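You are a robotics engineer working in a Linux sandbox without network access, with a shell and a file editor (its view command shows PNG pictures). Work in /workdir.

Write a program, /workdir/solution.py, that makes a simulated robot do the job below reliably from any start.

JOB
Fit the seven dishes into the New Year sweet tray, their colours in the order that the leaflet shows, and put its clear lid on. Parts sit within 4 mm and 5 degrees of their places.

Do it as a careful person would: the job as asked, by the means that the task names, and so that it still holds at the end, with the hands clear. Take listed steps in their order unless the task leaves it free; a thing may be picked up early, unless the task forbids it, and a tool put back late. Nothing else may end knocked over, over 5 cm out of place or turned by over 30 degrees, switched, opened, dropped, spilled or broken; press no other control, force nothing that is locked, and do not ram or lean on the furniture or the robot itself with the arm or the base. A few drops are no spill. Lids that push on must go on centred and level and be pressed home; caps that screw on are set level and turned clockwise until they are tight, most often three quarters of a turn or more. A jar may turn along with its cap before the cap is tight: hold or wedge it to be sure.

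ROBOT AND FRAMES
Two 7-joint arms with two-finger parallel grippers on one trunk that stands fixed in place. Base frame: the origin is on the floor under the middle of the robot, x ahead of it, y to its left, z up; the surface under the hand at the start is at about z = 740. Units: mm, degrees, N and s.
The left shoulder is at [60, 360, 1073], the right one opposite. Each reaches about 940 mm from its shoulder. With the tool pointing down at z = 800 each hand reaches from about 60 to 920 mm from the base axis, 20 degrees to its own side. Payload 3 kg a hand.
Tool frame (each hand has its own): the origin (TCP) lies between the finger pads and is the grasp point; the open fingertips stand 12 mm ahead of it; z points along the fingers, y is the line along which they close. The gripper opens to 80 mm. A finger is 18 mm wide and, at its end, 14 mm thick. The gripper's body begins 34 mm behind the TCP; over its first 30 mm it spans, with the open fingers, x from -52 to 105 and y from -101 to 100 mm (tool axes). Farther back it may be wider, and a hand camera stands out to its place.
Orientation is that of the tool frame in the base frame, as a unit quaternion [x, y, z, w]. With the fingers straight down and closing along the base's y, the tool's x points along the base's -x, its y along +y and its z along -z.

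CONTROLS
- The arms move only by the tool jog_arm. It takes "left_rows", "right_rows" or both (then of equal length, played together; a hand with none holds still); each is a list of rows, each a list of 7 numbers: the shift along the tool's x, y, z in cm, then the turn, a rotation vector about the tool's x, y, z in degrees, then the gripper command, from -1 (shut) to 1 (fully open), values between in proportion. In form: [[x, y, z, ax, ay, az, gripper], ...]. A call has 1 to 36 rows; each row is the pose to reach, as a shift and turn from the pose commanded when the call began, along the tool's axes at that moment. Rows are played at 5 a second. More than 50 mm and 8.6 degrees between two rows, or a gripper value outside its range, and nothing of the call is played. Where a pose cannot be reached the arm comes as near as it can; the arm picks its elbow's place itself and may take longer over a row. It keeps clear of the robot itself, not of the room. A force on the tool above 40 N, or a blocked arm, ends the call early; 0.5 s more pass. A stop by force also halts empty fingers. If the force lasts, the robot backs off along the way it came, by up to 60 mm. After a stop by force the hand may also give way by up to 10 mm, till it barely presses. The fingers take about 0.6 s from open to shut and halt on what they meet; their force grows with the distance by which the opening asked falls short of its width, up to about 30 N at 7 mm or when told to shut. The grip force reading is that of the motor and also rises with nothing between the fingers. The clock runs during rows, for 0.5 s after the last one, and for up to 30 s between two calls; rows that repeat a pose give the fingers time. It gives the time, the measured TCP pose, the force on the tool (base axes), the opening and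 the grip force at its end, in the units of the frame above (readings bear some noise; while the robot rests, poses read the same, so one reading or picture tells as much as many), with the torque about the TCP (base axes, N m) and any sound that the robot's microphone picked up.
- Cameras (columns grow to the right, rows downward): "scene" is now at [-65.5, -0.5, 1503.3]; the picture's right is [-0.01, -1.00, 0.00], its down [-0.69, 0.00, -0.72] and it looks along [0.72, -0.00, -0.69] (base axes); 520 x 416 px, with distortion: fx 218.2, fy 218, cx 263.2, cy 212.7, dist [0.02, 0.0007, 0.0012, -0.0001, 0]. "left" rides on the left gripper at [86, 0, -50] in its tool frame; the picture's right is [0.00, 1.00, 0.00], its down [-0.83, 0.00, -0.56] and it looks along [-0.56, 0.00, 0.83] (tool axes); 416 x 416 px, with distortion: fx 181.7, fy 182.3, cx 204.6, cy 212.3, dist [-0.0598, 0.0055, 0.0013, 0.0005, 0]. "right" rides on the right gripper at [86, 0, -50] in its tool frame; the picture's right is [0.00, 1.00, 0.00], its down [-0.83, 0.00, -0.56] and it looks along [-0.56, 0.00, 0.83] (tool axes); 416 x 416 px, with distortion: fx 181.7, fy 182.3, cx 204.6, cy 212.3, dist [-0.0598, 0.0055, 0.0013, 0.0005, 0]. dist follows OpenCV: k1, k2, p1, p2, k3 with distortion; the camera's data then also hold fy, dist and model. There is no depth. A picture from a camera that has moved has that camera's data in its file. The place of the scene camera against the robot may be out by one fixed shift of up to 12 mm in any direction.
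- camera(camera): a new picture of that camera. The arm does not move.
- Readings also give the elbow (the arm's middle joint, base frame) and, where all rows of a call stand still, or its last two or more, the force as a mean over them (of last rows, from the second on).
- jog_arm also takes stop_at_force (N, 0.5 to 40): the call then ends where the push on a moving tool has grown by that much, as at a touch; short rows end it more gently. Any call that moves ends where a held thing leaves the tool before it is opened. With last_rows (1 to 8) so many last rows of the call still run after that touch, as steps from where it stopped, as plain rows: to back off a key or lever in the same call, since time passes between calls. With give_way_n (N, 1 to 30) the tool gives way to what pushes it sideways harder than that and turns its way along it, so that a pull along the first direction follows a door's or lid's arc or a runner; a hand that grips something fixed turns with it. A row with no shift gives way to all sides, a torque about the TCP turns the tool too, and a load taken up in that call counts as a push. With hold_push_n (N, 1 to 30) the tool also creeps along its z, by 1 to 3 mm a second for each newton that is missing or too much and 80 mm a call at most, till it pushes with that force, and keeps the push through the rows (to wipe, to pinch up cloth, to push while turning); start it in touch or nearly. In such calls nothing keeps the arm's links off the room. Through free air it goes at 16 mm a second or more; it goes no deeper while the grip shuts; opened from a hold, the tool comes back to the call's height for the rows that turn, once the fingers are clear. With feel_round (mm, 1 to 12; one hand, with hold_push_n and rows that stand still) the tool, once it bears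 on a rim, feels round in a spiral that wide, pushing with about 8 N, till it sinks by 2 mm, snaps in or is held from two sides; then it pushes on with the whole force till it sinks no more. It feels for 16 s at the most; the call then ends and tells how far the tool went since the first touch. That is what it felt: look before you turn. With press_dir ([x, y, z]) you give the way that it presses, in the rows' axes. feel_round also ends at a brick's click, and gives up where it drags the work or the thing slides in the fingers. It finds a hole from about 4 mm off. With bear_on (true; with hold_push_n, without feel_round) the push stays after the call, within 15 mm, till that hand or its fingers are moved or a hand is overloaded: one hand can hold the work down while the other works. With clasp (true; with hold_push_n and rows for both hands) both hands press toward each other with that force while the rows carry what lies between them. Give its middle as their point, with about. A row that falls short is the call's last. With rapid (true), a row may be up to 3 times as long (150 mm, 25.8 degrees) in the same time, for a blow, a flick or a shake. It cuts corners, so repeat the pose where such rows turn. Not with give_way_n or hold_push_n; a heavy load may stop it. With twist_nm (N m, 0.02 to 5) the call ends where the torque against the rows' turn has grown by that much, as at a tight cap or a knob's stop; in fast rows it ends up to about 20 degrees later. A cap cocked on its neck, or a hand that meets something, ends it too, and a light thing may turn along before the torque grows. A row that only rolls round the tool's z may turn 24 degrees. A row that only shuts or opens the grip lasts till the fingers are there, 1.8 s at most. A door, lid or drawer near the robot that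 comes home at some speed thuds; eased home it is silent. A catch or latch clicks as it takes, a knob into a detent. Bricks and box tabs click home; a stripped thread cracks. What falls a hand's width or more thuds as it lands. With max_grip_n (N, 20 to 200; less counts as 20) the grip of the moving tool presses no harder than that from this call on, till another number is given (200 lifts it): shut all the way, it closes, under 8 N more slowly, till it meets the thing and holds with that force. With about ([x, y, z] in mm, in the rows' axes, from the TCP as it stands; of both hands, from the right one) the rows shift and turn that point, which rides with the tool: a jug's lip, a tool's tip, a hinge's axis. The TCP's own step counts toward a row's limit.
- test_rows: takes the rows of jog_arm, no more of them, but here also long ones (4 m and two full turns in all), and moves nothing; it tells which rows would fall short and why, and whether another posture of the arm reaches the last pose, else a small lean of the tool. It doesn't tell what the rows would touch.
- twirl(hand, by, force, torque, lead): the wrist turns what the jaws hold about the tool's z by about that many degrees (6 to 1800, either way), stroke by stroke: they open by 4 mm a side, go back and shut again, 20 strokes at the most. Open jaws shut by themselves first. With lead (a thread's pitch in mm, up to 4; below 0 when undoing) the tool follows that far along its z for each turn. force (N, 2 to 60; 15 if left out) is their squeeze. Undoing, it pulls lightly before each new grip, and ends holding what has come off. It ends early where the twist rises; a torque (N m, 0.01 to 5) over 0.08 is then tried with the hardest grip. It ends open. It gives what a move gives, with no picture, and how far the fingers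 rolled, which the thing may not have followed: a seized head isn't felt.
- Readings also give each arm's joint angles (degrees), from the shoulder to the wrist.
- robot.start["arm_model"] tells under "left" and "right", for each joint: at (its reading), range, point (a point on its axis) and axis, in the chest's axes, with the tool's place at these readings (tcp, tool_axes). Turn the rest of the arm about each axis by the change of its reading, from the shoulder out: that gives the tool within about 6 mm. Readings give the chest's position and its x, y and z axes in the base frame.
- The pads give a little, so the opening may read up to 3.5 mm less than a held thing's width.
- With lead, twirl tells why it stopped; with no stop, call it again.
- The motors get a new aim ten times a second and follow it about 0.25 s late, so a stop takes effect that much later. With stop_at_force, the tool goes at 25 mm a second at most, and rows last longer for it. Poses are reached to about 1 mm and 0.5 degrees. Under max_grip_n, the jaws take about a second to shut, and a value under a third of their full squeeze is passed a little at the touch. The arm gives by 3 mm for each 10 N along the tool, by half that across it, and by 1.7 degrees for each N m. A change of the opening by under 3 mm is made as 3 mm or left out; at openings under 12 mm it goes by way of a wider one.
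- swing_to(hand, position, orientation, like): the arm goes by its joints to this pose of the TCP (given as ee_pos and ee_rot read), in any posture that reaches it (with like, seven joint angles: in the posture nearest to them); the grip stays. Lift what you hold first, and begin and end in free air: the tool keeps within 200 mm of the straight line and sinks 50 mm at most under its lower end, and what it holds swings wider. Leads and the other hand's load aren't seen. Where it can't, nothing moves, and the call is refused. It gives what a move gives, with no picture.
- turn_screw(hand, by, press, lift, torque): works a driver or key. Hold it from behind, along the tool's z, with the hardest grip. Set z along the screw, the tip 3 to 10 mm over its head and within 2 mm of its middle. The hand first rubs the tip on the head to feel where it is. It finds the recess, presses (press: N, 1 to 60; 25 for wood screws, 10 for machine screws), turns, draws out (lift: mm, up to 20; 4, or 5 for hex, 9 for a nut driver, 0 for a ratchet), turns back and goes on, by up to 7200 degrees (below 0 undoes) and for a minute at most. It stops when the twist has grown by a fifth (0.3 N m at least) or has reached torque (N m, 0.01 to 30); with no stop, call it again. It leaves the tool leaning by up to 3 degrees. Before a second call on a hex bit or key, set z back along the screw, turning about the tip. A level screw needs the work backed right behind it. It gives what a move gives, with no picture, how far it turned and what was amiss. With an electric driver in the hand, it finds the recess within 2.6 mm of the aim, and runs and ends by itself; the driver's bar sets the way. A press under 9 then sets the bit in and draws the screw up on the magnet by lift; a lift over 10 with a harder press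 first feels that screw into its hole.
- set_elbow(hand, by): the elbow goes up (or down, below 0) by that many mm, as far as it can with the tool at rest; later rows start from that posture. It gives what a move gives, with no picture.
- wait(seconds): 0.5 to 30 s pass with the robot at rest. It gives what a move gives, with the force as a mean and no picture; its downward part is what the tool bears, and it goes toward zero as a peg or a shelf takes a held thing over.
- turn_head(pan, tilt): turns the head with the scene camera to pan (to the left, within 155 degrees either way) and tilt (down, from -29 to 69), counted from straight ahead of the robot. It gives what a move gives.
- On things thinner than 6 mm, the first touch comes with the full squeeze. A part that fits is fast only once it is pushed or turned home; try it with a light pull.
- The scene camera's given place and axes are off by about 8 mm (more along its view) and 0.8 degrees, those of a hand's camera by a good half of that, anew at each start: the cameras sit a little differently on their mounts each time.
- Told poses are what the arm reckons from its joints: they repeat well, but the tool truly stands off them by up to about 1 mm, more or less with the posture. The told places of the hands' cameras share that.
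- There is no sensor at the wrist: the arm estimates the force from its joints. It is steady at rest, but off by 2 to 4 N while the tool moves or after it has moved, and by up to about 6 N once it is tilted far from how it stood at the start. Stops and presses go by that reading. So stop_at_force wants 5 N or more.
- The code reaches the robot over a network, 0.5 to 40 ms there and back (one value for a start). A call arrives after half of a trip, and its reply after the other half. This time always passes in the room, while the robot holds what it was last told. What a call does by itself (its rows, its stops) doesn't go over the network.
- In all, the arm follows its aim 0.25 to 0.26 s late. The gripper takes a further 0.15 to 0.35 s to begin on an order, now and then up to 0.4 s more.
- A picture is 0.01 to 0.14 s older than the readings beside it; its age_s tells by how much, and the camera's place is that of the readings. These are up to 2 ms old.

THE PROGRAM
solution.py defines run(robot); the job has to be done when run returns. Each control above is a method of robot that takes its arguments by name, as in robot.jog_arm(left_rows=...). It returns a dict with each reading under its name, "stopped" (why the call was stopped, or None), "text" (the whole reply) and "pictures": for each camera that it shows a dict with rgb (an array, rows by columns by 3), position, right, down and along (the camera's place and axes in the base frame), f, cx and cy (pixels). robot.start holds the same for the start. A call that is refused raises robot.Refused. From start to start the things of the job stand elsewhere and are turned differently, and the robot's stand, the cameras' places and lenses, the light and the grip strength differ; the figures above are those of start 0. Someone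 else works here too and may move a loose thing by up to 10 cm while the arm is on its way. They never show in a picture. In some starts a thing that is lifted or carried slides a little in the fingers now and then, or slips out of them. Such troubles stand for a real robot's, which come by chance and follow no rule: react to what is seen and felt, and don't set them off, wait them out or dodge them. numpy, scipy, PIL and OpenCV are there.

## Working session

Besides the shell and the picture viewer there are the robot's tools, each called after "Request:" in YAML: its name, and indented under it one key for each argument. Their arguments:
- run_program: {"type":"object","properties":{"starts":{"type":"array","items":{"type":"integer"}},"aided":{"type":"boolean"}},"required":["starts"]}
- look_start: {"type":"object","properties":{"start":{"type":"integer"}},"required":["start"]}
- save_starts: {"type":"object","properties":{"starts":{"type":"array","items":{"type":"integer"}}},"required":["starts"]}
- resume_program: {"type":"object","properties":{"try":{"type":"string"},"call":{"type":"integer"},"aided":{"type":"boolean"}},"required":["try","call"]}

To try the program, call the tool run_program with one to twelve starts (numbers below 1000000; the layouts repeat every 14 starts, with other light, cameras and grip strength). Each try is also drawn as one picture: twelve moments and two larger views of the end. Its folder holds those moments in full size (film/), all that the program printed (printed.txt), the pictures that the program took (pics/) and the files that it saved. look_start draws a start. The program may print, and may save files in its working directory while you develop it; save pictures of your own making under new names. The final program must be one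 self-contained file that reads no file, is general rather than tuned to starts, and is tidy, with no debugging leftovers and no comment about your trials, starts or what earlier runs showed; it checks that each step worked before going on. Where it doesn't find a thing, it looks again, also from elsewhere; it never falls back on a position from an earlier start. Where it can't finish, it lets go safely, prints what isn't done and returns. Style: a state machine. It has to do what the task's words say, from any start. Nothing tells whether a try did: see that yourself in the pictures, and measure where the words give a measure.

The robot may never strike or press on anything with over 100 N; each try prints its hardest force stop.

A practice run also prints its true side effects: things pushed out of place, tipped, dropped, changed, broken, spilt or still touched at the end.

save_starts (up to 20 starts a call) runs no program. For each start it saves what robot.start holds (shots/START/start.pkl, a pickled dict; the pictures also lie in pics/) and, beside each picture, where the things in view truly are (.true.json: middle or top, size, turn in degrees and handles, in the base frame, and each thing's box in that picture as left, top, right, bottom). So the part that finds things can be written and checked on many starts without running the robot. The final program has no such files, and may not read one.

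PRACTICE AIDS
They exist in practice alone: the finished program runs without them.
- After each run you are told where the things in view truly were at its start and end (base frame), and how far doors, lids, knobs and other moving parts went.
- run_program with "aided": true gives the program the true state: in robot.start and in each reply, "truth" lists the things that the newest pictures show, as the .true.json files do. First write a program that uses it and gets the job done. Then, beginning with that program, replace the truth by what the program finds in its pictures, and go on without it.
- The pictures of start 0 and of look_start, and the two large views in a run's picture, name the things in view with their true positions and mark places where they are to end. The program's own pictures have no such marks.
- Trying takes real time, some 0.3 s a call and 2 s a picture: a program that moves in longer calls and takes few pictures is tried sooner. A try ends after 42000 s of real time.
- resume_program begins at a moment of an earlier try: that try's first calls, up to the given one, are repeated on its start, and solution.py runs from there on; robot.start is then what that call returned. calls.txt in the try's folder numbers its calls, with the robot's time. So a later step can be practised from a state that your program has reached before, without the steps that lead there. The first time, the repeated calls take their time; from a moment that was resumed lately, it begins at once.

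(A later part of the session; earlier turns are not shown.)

```bash
cd /workdir && ls && cat build.sh && wc -l src/* dev/trace.py && cat src/1_geometry.py src/2_vision.py
```

```text
build.sh
dev
m.png
m1.png
pics
runs
shots
solution.py
src
start0
tab.py
#!/bin/sh
cd /workdir
python - "$1" <<'P'
import glob,sys
s='\n\n\n'.join(open(f).read().strip('\n') for f in sorted(glob.glob('src/*.py')))+'\n'
if sys.argv[1]=='dev': s+=open('dev/trace.py').read()
open('solution.py','w').write(s); compile(s,'s','exec')
P
  130 src/1_geometry.py
  556 src/2_vision.py
  225 src/3_planning.py
  276 src/4_scene.py
   60 src/5_hand.py
  286 src/6_job.py
   65 dev/trace.py
 1598 total
"""Fits seven dishes into the New Year sweet tray as its leaflet shows, and puts the lid on.

The parts are found by fitting their outlines to the hand cameras' pictures. Each dish is
pinched by a wall, since the tray has no room for fingers around it. The job runs as a state
machine (class Job). Units: mm, degrees, N. Poses are 4 x 4 matrices in the base frame.
"""
import itertools
from dataclasses import dataclass

import cv2
import numpy as np
from scipy.optimize import least_squares, linear_sum_assignment
from scipy.spatial.transform import Rotation, Slerp

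# ------------------------------------------------------------------ measures of the parts
TABLE = 740.0
DISH_HEIGHT, RIM_HEIGHT, RIM_RADIUS, SWEETS_HEIGHT = 33.0, 31.5, 1.3, 21.0
SLOT_RADIUS = 64.0                  # from the tray's middle to the middle of an outer dish
TRAY_RADIUS, TRAY_FLOOR, TRAY_HEIGHT = 107.0, 9.0, 23.0
TRAY_WALL_INSIDE, TRAY_WALL_MIDDLE = 95.5, 98.3
TRAY_PROFILE = ((107.0, 0.5), (107.0, 6.0), (100.5, 17.0), (98.0, 23.0))    # radius, height
RIDGE_SECTION = np.array([(-1.0, 9.0), (1.0, 9.0), (1.0, 15.5), (0.0, 18.5), (-1.0, 15.5)])
RIDGE_APOTHEM = 31.8
LID_RADIUS, LID_PLATE, LID_HEIGHT, LID_SEAT = 105.0, 42.0, 66.0, 6.0
KNOB_PROFILE = ((10.7, 50.0), (10.7, 62.0), (7.0, 66.0))
LEAFLET_WIDTH, LEAFLET_LENGTH, LEAFLET_LEAN, LEAFLET_FOOT = 420.0, 297.0, 30.0, 6.0
PLAN_MIDDLE, PLAN_RADIUS = (151.5, 63.0, 0.0), 45.5     # the leaflet's view from above

UP = np.array([0.0, 0.0, 1.0])


# ------------------------------------------------------------------ geometry
def unit(vectors):
    return vectors / np.maximum(np.linalg.norm(vectors, axis=-1, keepdims=True), 1e-9)


def wrap(angle, period=360.0):
    return (angle + period / 2) % period - period / 2


def heading(angle):
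    """The level unit vector (or vectors) at that angle from the x axis."""
    angle = np.radians(angle)
    return np.stack([np.cos(angle), np.sin(angle), np.zeros_like(angle)], -1)


def bearing(vector):
    return np.degrees(np.arctan2(vector[..., 1], vector[..., 0]))


def screw(values):
    """The pose made of a shift and a rotation vector."""
    matrix = np.eye(4)
    matrix[:3, :3] = cv2.Rodrigues(np.radians(np.asarray(values[3:6], float)))[0]
    matrix[:3, 3] = values[:3]
    return matrix


def level(x=0.0, y=0.0, z=0.0, yaw=0.0):
    return screw([x, y, z, 0.0, 0.0, yaw])


def raised(pose, height):
    return level(z=height) @ pose


def inverse(pose):
    return np.linalg.inv(pose)


def placed(pose, points):
    """Points given in the frame of a pose (or of each of several), in the outer frame."""
    shift = pose[:3, 3] if pose.ndim == 2 else pose[..., None, :3, 3]
    return points @ pose[..., :3, :3].swapaxes(-1, -2) + shift


def yaw_of(pose):
    return bearing(pose[..., :3, 0])


def tilt_of(pose):
    return np.degrees(np.arccos(np.clip(abs(pose[2, 2]), 0.0, 1.0)))


def turn_between(first, second):
    return np.degrees(Rotation.from_matrix(first[:3, :3].T @ second[:3, :3]).magnitude())


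def apart(first, second):
    """The level distance between two poses."""
    return np.linalg.norm(first[:2, 3] - second[:2, 3])


def flattened(pose, z):
    return level(pose[0, 3], pose[1, 3], z, yaw_of(pose))


def circle(radius, z, count):
    return heading(np.arange(count) * 360.0 / count) * radius + UP * z


def cross_level(eye, points, z):
    """Where the lines of sight from the eye to the points pass the height z."""
    rays = points - eye
    return eye + rays * ((z - eye[2]) / np.minimum(rays[:, 2], -1e-6))[:, None]


def convex_hull(points):
    """The hull of level points, counter-clockwise."""
    return cv2.convexHull(np.float32(points[:, :2]))[:, 0].astype(float)


def depth_inside(polygon, points):
    """How far the points lie inside a convex, counter-clockwise polygon."""
    sides = unit(np.roll(polygon, -1, 0) - polygon)
    offsets = points[..., None, :2] - polygon
    return (sides[:, 0] * offsets[..., 1] - sides[:, 1] * offsets[..., 0]).min(-1)


def along_sides(starts, ends, spacing, margin):
    """Evenly spread points on straight sides, and the sides' directions there."""
    points, tangents = [], []
    for start, end in zip(starts, ends):
        length = np.linalg.norm(end - start)
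        steps = np.linspace(margin, length - margin, int((length - 2 * margin) / spacing) + 1)
        points.append(start + unit(end - start) * steps[:, None])
        tangents.append(np.tile(unit(end - start), (len(steps), 1)))
    return np.vstack(points), np.vstack(tangents)


# ------------------------------------------------------------------ pictures
LIGHT, WARM, GOLD = range(3)        # the channels of a picture
WEAKEST_EDGE = np.array([3.0, 3.0, 3.0])


class Picture:
    """A hand camera's picture, with the pose and the opening of that hand."""

    def __init__(self, data, tool, opening, mount):
        self.rgb = np.asarray(data["rgb"], np.float32)
        self.tool = tool
        self.focal = np.array([data["f"], data.get("fy", data["f"])])
        self.centre = np.array([data["cx"], data["cy"]])
        self.distortion = np.asarray(data.get("dist", np.zeros(5)), float)
        self.told = np.eye(4)
        axes = np.array([data["right"], data["down"], data["along"]], float).T
        self.told[:3, :3] = Rotation.from_matrix(axes).as_matrix()
        self.told[:3, 3] = data["position"]
        self.set_mount(mount)
        self.balanced = self.rgb / self._colour_cast()
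        red, green, blue = self.balanced.transpose(2, 0, 1)
        smooth = cv2.GaussianBlur(green + blue, (0, 0), 1.0)
        self.channels = [cv2.GaussianBlur(channel, (0, 0), 0.5) for channel in (
            self.rgb.mean(2), red - blue, 200.0 * (green - blue) / (smooth + 20.0))]
        self.gripper = self.cover(self._gripper_solids(opening))

    def set_mount(self, mount):
        """Corrects the told pose of the camera by the error of its mount."""
        self.camera = self.told @ screw(mount)
        self.eye = self.camera[:3, 3]

    def _colour_cast(self):
        """The commonest nearly grey colour, which is the table's."""
        pixels = cv2.blur(self.rgb, (5, 5))[:-50:3, ::3].reshape(-1, 3) + 1.0
        pixels = pixels[(pixels.max(1) < 240) & (pixels.min(1) > 25)]
        ratios = np.log(pixels[:, [0, 2]] / pixels[:, [1]])
        counts, bins, _ = np.histogram2d(*ratios.T, bins=50, range=[[-0.45, 0.45]] * 2)
        peak = np.unravel_index(cv2.GaussianBlur(counts, (0, 0), 1.0).argmax(), counts.shape)
        red, blue = np.exp(bins[list(peak)] + (bins[1] - bins[0]) / 2)
        return np.float32([red, 1.0, blue])

    def _gripper_solids(self, opening):
        def block(*levels):
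            return np.array([(x, y, z) for half, ys, z in levels for x in (-half, half) for y in ys])

        pad = block((9.5, (0, 14), 12), (9.5, (0, 17), -6))
        link = block((9.5, (6, 17), 0), (10, (8, 27), -22), (12, (6, 32), -36))
        fingers = [(part + [0, opening / 2, 0]) * [1, side, 1]
                   for part in (pad, link) for side in (-1, 1)]
        body = [block((24, (y, y + 25), -36), (34, (y, y + 25), -55)) for y in range(-100, 100, 25)]
        return [placed(self.tool, solid) for solid in fingers + body]

    def project(self, points):
        local = (points - self.eye) @ self.camera[:3, :3]
        flat = local[..., :2] / np.maximum(local[..., 2:], 1.0)
        flat = flat * np.minimum(1.0, 2.2 / np.linalg.norm(flat + 1e-9, axis=-1, keepdims=True))
        x, y = flat[..., 0], flat[..., 1]
        square = x * x + y * y
        k1, k2, p1, p2, k3 = self.distortion
        radial = 1 + square * (k1 + square * (k2 + square * k3))
        bent = np.stack([x * radial + 2 * p1 * x * y + p2 * (square + 2 * x * x),
                         y * radial + p1 * (square + 2 * y * y) + 2 * p2 * x * y], -1)
        return bent * self.focal + self.centre

    def cover(self, solids):
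        """The mask of the pixels on or beside these convex solids."""
        mask = np.zeros(self.rgb.shape[:2], np.uint8)
        for solid in solids:
            cv2.fillConvexPoly(mask, cv2.convexHull(np.int32(np.round(self.project(solid)))), 1)
        return cv2.dilate(mask, cv2.getStructuringElement(cv2.MORPH_ELLIPSE, (7, 7))) > 0

    def shows(self, pixels, covered=None):
        """Which pixels lie in the picture, off the gripper and off the covered mask."""
        height, width = self.gripper.shape
        columns = np.clip(np.round(pixels[..., 0]), 0, width - 1).astype(int)
        rows = np.clip(np.round(pixels[..., 1]), 0, height - 1).astype(int)
        hidden = self.gripper if covered is None else self.gripper | covered
        inside = (columns > 3) & (columns < width - 4) & (rows > 3) & (rows < height - 4)
        return inside & ~hidden[rows, columns]

    @staticmethod
    def sample(image, pixels):
        """The image's values at a two-dimensional array of pixels."""
        return cv2.remap(image, np.float32(pixels), None, cv2.INTER_LINEAR,
                         borderMode=cv2.BORDER_REPLICATE)

    def colour(self, points, covered=None):
        """The median colour of those points that are in view, or None."""
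        pixels = self.project(points)
        pixels = pixels[self.shows(pixels, covered)]
        if len(pixels) < 8:
            return None
        values = self.sample(self.balanced, pixels[None])[0]
        sound = self.sample(self.rgb, pixels[None])[0].max(1) < 245
        return np.median(values[sound] if sound.sum() >= 8 else values, 0)


def saturation(rgb):
    return 1.0 - (rgb.min(-1) + 8.0) / (rgb.max(-1) + 8.0)


def hue(rgb):
    red, green, blue = np.moveaxis(rgb, -1, 0)
    return np.degrees(np.arctan2(np.sqrt(3) * (green - blue), 2 * red - green - blue))


def colour_gap(first, second):
    return np.hypot(wrap(hue(first) - hue(second)), 25 * (saturation(first) - saturation(second)))


# ------------------------------------------------------------------ outlines of the parts
# An outline is an array with one row for each edge point, in the frame of its part: the point,
# the edge's direction, the direction in which the channel's value rises, and that channel.
def edges(points, tangents, rising, channel):
    return np.column_stack([points, tangents, rising, np.full(len(points), channel)])


def swept_edges(eye, points, tangents, section, channel):
    """Both silhouettes of a bar with that cross-section, which runs through the points."""
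    across = np.cross(UP, tangents)
    corners = points[:, None] + across[:, None] * section[:, :1] + UP * section[:, 1:]
    sideways = unit(np.cross(corners.mean(1) - eye, tangents))
    spread = (unit(corners - eye) * sideways[:, None]).sum(-1)
    rows = np.arange(len(points))
    return np.vstack([edges(corners[rows, spread.argmin(1)], tangents, sideways, channel),
                      edges(corners[rows, spread.argmax(1)], tangents, -sideways, channel)])


def turned_edges(eye, profile, count, channel):
    """The silhouette of a round part, made of the outermost arcs of its profile's circles."""
    found = []
    for radius, z in profile:
        points = circle(radius, z, count)
        outermost = np.ones(count, bool)
        for other, height in profile:
            outermost &= np.linalg.norm(cross_level(eye, points, height)[:, :2], axis=1) > other - 1e-3
        outward = circle(1.0, 0.0, count)[outermost]
        found.append(edges(points[outermost], np.cross(UP, outward), -outward, channel))
    return found


class DishShape:
    """A thin-walled dish. Its frame stands in the middle of its foot."""

    def __init__(self, corners, period):
        self.corners = np.asarray(corners, float)
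        self.period = period
        foot = np.column_stack([self.corners, np.zeros(len(corners))])
        self.sides = foot, np.roll(foot, -1, 0)
        self.rim, self.tangents = along_sides(*self.sides, 3.5, 3.0)
        self.rim += UP * RIM_HEIGHT
        outside = foot + unit(foot) * 1.6
        self.solids = [np.vstack([outside, outside + UP * DISH_HEIGHT])]
        grid = np.mgrid[-45:46:2, -45:46:2, 0:1].reshape(3, -1).T
        self.sweets = grid[depth_inside(self.corners, grid) > 5] + UP * SWEETS_HEIGHT

    def outline(self, eye):
        return swept_edges(eye, self.rim, self.tangents, circle(RIM_RADIUS, 0, 16)[:, :2], LIGHT)

    def colour(self, picture, pose, covered=None):
        eye = placed(inverse(pose), picture.eye)
        visible = depth_inside(self.corners, cross_level(eye, self.sweets, DISH_HEIGHT)) > 4
        return picture.colour(placed(pose, self.sweets[visible]), covered)


SECTOR = DishShape(np.array([(35.6, -16.2), (81.8, -42.9), (89.7, -22.4), (92.45, 0.0), (89.7, 22.4),
                             (81.8, 42.9), (35.6, 16.2)]) - [SLOT_RADIUS, 0.0], 360.0)
HEXAGON = DishShape(heading(np.arange(30.0, 360.0, 60.0))[:, :2] * 28.0 / np.cos(np.pi / 6), 60.0)


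def tray_outline(eye):
    """The tray's silhouette and its ridges. Its x axis runs through an outer compartment."""
    spokes = heading(np.arange(30.0, 360.0, 60.0))
    hub = spokes * RIDGE_APOTHEM / np.cos(np.pi / 6)
    points, tangents = along_sides(np.vstack([hub, hub]),
                                   np.vstack([np.roll(hub, -1, 0), spokes * 90.0]), 5.0, 6.0)
    ridges = swept_edges(eye, points, tangents, RIDGE_SECTION, GOLD)
    over_wall = np.linalg.norm(cross_level(eye, ridges[:, :3], TRAY_HEIGHT)[:, :2], axis=1)
    return np.vstack(turned_edges(eye, TRAY_PROFILE, 120, WARM)
                     + [ridges[over_wall < TRAY_WALL_INSIDE - 3]])


def knob_outline(eye):
    """The flanks and the far edge of the lid's knob. The lid's frame stands in its foot."""
    (radius, low), (_, high), _ = KNOB_PROFILE
    swing = np.degrees(np.arccos(min(1.0, radius / np.linalg.norm(eye[:2]))))
    found = turned_edges(eye, KNOB_PROFILE, 40, WARM)[1:]
    if np.linalg.norm(eye[:2]) > 3 * radius:
        for outward in heading(bearing(eye) + np.array([-swing, swing])):
            points = outward * radius + UP * np.linspace(low, high, 6)[:, None]
            found.append(edges(points, np.tile(UP, (6, 1)), np.tile(-outward, (6, 1)), WARM))
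    return np.vstack(found)


@dataclass(eq=False)
class RoundShape:
    outline: object
    solids: list
    period: float


def cylinder(radius, low, high):
    return np.vstack([circle(radius, low, 36), circle(radius, high, 36)])


TRAY = RoundShape(tray_outline, [cylinder(TRAY_RADIUS, 0, TRAY_HEIGHT)], 60.0)
LID = RoundShape(knob_outline, [cylinder(LID_RADIUS, 0, LID_PLATE), cylinder(20.0, LID_PLATE, LID_HEIGHT)], 30.0)
< truncated lines 367-430 >
...picture.sample(
                picture.channels[channel], across[own] + along[own, None] * shift) / 3
    slopes = (profiles[:, 2:] - profiles[:, :-2]) / WEAKEST_EDGE[channels, None]
    before, here, after = slopes[:, :-2], slopes[:, 1:-1], slopes[:, 2:]
    steps = steps[2:-2]
    peaks = (here >= before) & (here > after) & (here > 1.0)
    merit = np.where(peaks, np.sqrt(abs(here)) * np.exp(-(steps / reach) ** 2), 0.0)
    best = np.arange(len(rows)), merit.argmax(1)
    bend = np.minimum(before[best] - 2 * here[best] + after[best], -1e-6)
    offsets = steps[best[1]] + 0.25 * np.clip((before[best] - after[best]) / bend, -1, 1)
    weights = np.where(peaks[best], np.clip(here[best] / 4.0, 0.0, 1.0), 0.0)
    return Match(rows[:, :3], pixels + normals * offsets[:, None], normals, channels, weights,
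                 seen.mean())


def fit_outline(picture, outline, guess, freedom, covered=None, frame=None, reaches=(6, 4, 2.5, 2)):
    """Moves a guessed pose until the outline lies on the picture's edges.

    `freedom` tells how far the pose may be off along and about the axes of `frame`. Blur widens
    thin lines, so each channel also gets an offset of its edges.
    """
    frame = guess if frame is None else frame
    local = inverse(frame) @ guess
    stiffness = 1.0 / np.square(np.r_[freedom, 0.3, 0.3, 0.3])
    values = np.zeros(9)
    for reach in reaches:
        match = match_edges(picture, outline, frame @ screw(values) @ local, reach, covered)
        widening = np.eye(3)[match.channels]

        def misses(trial):
            return match.misses(picture, frame @ screw(trial) @ local) - widening @ trial[6:]

        errors = misses(values)
        slopes = np.column_stack([(misses(values + 0.01 * step) - errors) / 0.01
                                  for step in np.eye(9)[:6]] + [-widening])
        for scale in (reach, reach / 2, reach / 3):
            weighted = slopes.T * match.weights / (1 + (errors / scale) ** 2) ** 2
            change = np.linalg.solve(weighted @ slopes + np.diag(stiffness),
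                                     -weighted @ errors - stiffness * values)
            values, errors = values + change, errors + slopes @ change
    hits = (match.weights > 0) & (abs(errors) < 0.9)
    return Fit(frame @ screw(values) @ local, hits.sum() / max(len(hits), 12), match)


STANDING = (15.0, 15.0, 1.0, 0.1, 0.1, 10.0)        # the freedom of a part that stands level
LOOSE = (10.0, 10.0, 8.0, 8.0, 8.0, 10.0)
HELD = (4.0, 1.0, 4.0, 2.0, 6.0, 2.0)               # along and about the tool's axes


# ------------------------------------------------------------------ searching the table
class TableView:
    """A picture redrawn as a map of the level plane at some height over the table."""
    CELL = 2.0
    GRID = np.mgrid[400:1100:CELL, -650:600:CELL].transpose(1, 2, 0)

    def __init__(self, picture, height, covered=None):
        self.z = TABLE + height
        points = np.dstack([self.GRID, np.full(self.GRID.shape[:2], self.z)])
        self.pixels = picture.project(points)
        distance = np.linalg.norm(points - picture.eye, axis=-1)
        self.valid = (picture.shows(self.pixels, covered) & (distance < 520)
                      & (picture.eye[2] - self.z > 0.38 * distance))
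        self.rgb = picture.sample(picture.balanced, self.pixels)
        self.coloured = np.clip((saturation(self.rgb) - 0.12) / 0.15, 0, 1) * self.valid

    def mean_within(self, values, inner, outer, least):
        """The mean of the visible values in a ring about each cell; 0 if too little is seen."""
        size = int(outer / self.CELL)
        radii = np.hypot(*np.mgrid[-size:size + 1, -size:size + 1]) * self.CELL
        kernel = np.float32((radii >= inner) & (radii <= outer))
        total, count = (cv2.filter2D(np.float32(layer), -1, kernel / kernel.sum(),
                                     borderType=cv2.BORDER_CONSTANT)
                        for layer in (values * self.valid, self.valid))
        return total / np.maximum(count, least)

    def peaks(self, scores, least, distance, count):
        """The cells of the highest scores that lie at least that distance apart."""
        scores = np.float32(scores)
        for _ in range(count):
            row, column = np.unravel_index(scores.argmax(), scores.shape)
            if scores[row, column] < least:
                return
            yield row, column
            cv2.circle(scores, (int(column), int(row)), int(distance / self.CELL), 0.0, -1)


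@dataclass
class Sighting:
    shape: DishShape
    pose: np.ndarray
    colour: np.ndarray
    quality: float


def rim_scores(view, shape, rows, columns):
    """For each of these cells, how well a rim fits about it, and at which yaw."""
    white = cv2.GaussianBlur(np.log(view.rgb.min(2) + 15.0), (0, 0), 0.5)
    border = 30
    lines = []
    for x, y, _ in heading(np.arange(0.0, 180.0, 15.0)) * 5.0 / view.CELL:
        beside = (cv2.warpAffine(white, np.float32([[1, 0, side * y], [0, 1, side * x]]),
                                 white.shape[::-1]) for side in (-1, 1))
        line = sum(np.clip((white - other) / 0.25, -0.3, 1) for other in beside) / 2
        lines.append(np.pad(np.where(view.valid, line, 0.3), border))
    lines = np.array(lines)
    yaws = np.arange(0.0, shape.period, 4.0)
    scores = []
    for yaw in yaws:
        cells = np.round(placed(level(yaw=yaw), shape.rim[::2]) / view.CELL).astype(int) + border
        ways = np.round((bearing(shape.tangents[::2]) + yaw + 90) / 15).astype(int) % 12
        scores.append(lines[ways, rows[:, None] + cells[:, 0], columns[:, None] + cells[:, 1]].mean(1))
    return np.max(scores, 0), yaws[np.argmax(scores, 0)]


def find_dishes(picture, covered=None, foot=0.0):
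    """The dishes that stand with their feet at that height over the table."""
    view = TableView(picture, foot + RIM_HEIGHT, covered)
    rows, columns = np.nonzero(view.mean_within(view.coloured, 0, 26, 0.6) > 0.12)
    if not len(rows):
        return []
    found = []
    for shape in (SECTOR, HEXAGON):
        scores, yaws = np.zeros((2, *view.valid.shape))
        scores[rows, columns], yaws[rows, columns] = rim_scores(view, shape, rows, columns)
        for cell in view.peaks(scores, 0.42, 12, 16):
            guess = level(*view.GRID[cell], TABLE + foot, yaws[cell])
            fit = fit_outline(picture, shape.outline, guess, (6, 6, 2.5, 0.1, 0.1, 6), covered,
                              reaches=(3, 2.5, 2))
            colour = shape.colour(picture, fit.pose, covered)
            rim = picture.colour(placed(fit.pose, shape.rim), covered)
            if (fit.support > 0.55 and fit.match.share_in_view > 0.7 and colour is not None
                    and saturation(colour) > 0.13 and saturation(rim) < 0.35):
                quality = fit.support * np.sqrt(fit.match.share_in_view) * (0.5 + scores[cell] / 2)
                found.append(Sighting(shape, fit.pose, colour, quality))
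    return distinct(found)


def distinct(sightings):
    """Of sightings that overlap, the best one."""
    kept = []
    for sighting in sorted(sightings, key=lambda each: -each.quality):
        if all(apart(sighting.pose, other.pose) > 45 for other in kept):
            kept.append(sighting)
    return kept


def fit_loose(picture, shape, guess):
    """Fits a dish that may stand at any height and aslant."""
    for reaches in ((8, 5, 3), (4, 2.5, 2)):
        fit = fit_outline(picture, shape.outline, guess, LOOSE, None, guess @ level(z=RIM_HEIGHT), reaches)
        guess = fit.pose
    return fit


def aslant_guesses(picture, shape, colour):
    """Poses in which a dish of that colour may lie aslant or on top of other things."""
    white = np.log(picture.balanced.min(2) + 15.0)
    lines = cv2.morphologyEx(cv2.GaussianBlur(white, (0, 0), 0.8), cv2.MORPH_TOPHAT,
                             cv2.getStructuringElement(cv2.MORPH_ELLIPSE, (9, 9)))
    lines = cv2.GaussianBlur(np.clip(lines / 0.25, 0, 1) * (saturation(picture.balanced) < 0.3), (0, 0), 2.0)
    view = TableView(picture, 45.0)
    alike = view.coloured * (abs(wrap(hue(view.rgb) - hue(colour))) < 14.0)
    ringed = view.mean_within(picture.sample(lines, view.pixels), 18, 46, 0.6)
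    cells = list(view.peaks((view.mean_within(alike, 0, 8, 0.6) > 0.6) * ringed, 0.02, 5, 90))
    if not cells:
        return []
    leans = [screw(np.r_[0, 0, 0, tilt * axis]) for tilt, count in ((0, 1), (17, 6), (34, 10), (51, 12))
             for axis in circle(1.0, 0.0, count)]
    turns = np.array([lean @ level(z=-RIM_HEIGHT, yaw=yaw)
                      for lean in leans for yaw in np.arange(0.0, shape.period, 10.0)])
    rims = placed(turns, shape.rim[::3])
    seeds = np.array([np.r_[view.GRID[cell], view.z] for cell in cells])
    middles = np.vstack([cross_level(picture.eye, seeds, TABLE + height) for height in (36.0, 54.0, 72.0)])
    scores = np.array([picture.sample(lines, picture.project(rims + middle)).mean(1) for middle in middles])
    return [level(*middles[scores[:, turn].argmax()]) @ turns[turn] for turn in np.argsort(-scores.max(0))[:14]]


def find_tray(picture, covered=None):
    """The best fit of the tray: a large red disc."""
    view = TableView(picture, 14.0, covered)
    red = np.clip((view.rgb[..., 0] / (view.rgb[..., 1:].max(2) + 5) - 1.3) / 0.4, 0, 1)
    scores = view.mean_within(red, 70, 102, 0.6) - view.mean_within(red, 112, 130, 0.6)
    fits = []
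    for cell in view.peaks(scores, 0.3, 60, 2):
        guess = level(*view.GRID[cell], TABLE)
        centred = fit_outline(picture, tray_outline, guess, STANDING[:5] + (0.1,), covered,
                              reaches=(12, 6, 3)).pose
        fits += [fit_outline(picture, tray_outline, centred @ level(yaw=yaw), (3, 3, 2.5, 0.1, 0.1, 6),
                             covered, reaches=(4, 2.5, 2)) for yaw in np.arange(0.0, 60.0, 6.0)]
    fits = [fit for fit in fits if fit.support > 0.55 and fit.match.share_in_view > 0.3]
    return max(fits, key=lambda fit: fit.support, default=None)


def find_knobs(picture, covered=None, foot=0.0):
    """Fits of the lid's knob: a small golden spot with nothing coloured about it."""
    view = TableView(picture, foot + 57.0, covered)
    red, green, blue = view.rgb.transpose(2, 0, 1)
    golden = view.coloured * (green > blue + 0.35 * (red - blue)) * (red > green)
    scores = view.mean_within(golden, 0, 9, 0.9) - 2 * view.mean_within(golden, 24, 36, 0.5)
    fits = [fit_outline(picture, knob_outline, level(*view.GRID[cell], TABLE + foot),
                        (8, 8, 0.5, 0.1, 0.1, 0.1), covered) for cell in view.peaks(scores, 0.6, 30, 6)]
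    return [fit for fit in fits if fit.support > 0.6 and fit.match.share_in_view > 0.7]


def find_leaflet(picture):
    """The fit of the leaflet, which stands behind the parts and faces the robot."""
    outline = moved_outline(sheet_outline, SHEET)
    rows = outline(picture.eye)
    light = np.log(cv2.GaussianBlur(picture.channels[LIGHT], (0, 0), 1.0) + 10.0)
    places = np.mgrid[860:1140:7.0, -400:300:7.0, TABLE:TABLE + 1].reshape(3, -1).T
    guesses = []
    for yaw in np.arange(-120.0, -59.0, 3.0):
        inside, outside = (
            picture.project(places[:, None] + placed(level(yaw=yaw), rows[:, :3] + step * rows[:, 6:9]))
            for step in (6.0, -6.0))
        contrast = picture.sample(light, inside) - picture.sample(light, outside)
        scores = (np.clip(contrast, -0.2, 0.2) * picture.shows(inside) * picture.shows(outside)).mean(1)
        guesses.append((scores.max(), level(*places[scores.argmax()], yaw)))
    fits = [fit_outline(picture, outline, guess, (10, 10, 3, 1, 0.1, 4))
            for _, guess in sorted(guesses, key=lambda each: -each[0])[:3]]
    fits = [fit for fit in fits if fit.support > 0.82 and fit.match.share_in_view > 0.7]
    return max(fits, key=lambda fit: fit.support, default=None)


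def leaflet_colours(picture, leaflet):
    """The colours of the six outer dishes in the view from above, counter-clockwise from the right."""
    radii, swings = np.mgrid[0.45:0.76:0.05, -12:13:4].reshape(2, -1)
    return [picture.colour(placed(leaflet @ SHEET,
                                  heading(angle + swings) * radii[:, None] * PLAN_RADIUS + PLAN_MIDDLE))
            for angle in range(0, 360, 60)]


def fit_held(picture, shape, guess):
    """The pose of a part between the fingers, where it may have slid or swung; or None."""
    def fit_from(x, z, swing):
        start = picture.tool @ screw([x, 0, z, 0, swing, 0]) @ inverse(picture.tool) @ guess
        return fit_outline(picture, shape.outline, start, HELD, frame=picture.tool)

    fit = fit_from(0, 0, 0)
    if fit.support < 0.8:
        fit = max([fit] + [fit_from(*slip) for slip in itertools.product((-6, 0, 6), (0, 5), range(-24, 25, 8))],
                  key=lambda each: each.support)
    return fit.pose if fit.support > 0.55 else None


class Calibration:
    """Finds the error of a camera's mount that makes views of one dish from all sides agree."""

    def __init__(self, shape, pose, mount):
        self.shape, self.pose, self.mount = shape, pose, mount
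        self.pictures = []

    def _fit(self, picture):
        picture.set_mount(self.mount)
        return max((fit_outline(picture, self.shape.outline, raised(self.pose, rise), (6, 6, 6, 0.5, 0.5, 3))
                    for rise in (0, -6, 6)), key=lambda fit: fit.support)

    def add(self, picture):
        picture.set_mount(self.mount)
        if not self.pictures:
            near = [each.pose for each in find_dishes(picture)
                    if each.shape is self.shape and apart(each.pose, self.pose) < 25.0]
            self.pose = flattened(near[0], TABLE) if near else self.pose
        if self._fit(picture).support > 0.7:
            self.pictures.append(picture)
            self._adjust()

    def _adjust(self):
        matches = [self._fit(picture).match for picture in self.pictures]

        def misses(values):
            pose, offsets = level(*values[6:8], TABLE, values[8]), values[9:].reshape(-1, 3)
            errors = [values[:6] / (4, 4, 6, 0.4, 0.4, 0.4), offsets.ravel() / 0.5]
            for picture, match, offset in zip(self.pictures, matches, offsets):
                picture.set_mount(values[:6])
                errors.append(match.misses(picture, level(*offset) @ pose) * match.weights)
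            return np.concatenate(errors)

        values = np.r_[self.mount, self.pose[:2, 3], yaw_of(self.pose), np.zeros(3 * len(matches))]
        values = least_squares(misses, values, loss="soft_l1", x_scale="jac", max_nfev=25).x
        self.mount, self.pose = values[:6], level(*values[6:8], TABLE, values[8])

    def agrees(self):
        """Whether all the views show the dish at one place."""
        return len(self.pictures) >= 4 and all(
            np.linalg.norm(self._fit(picture).pose[:3, 3] - self.pose[:3, 3]) < 1.5 for picture in self.pictures)
```

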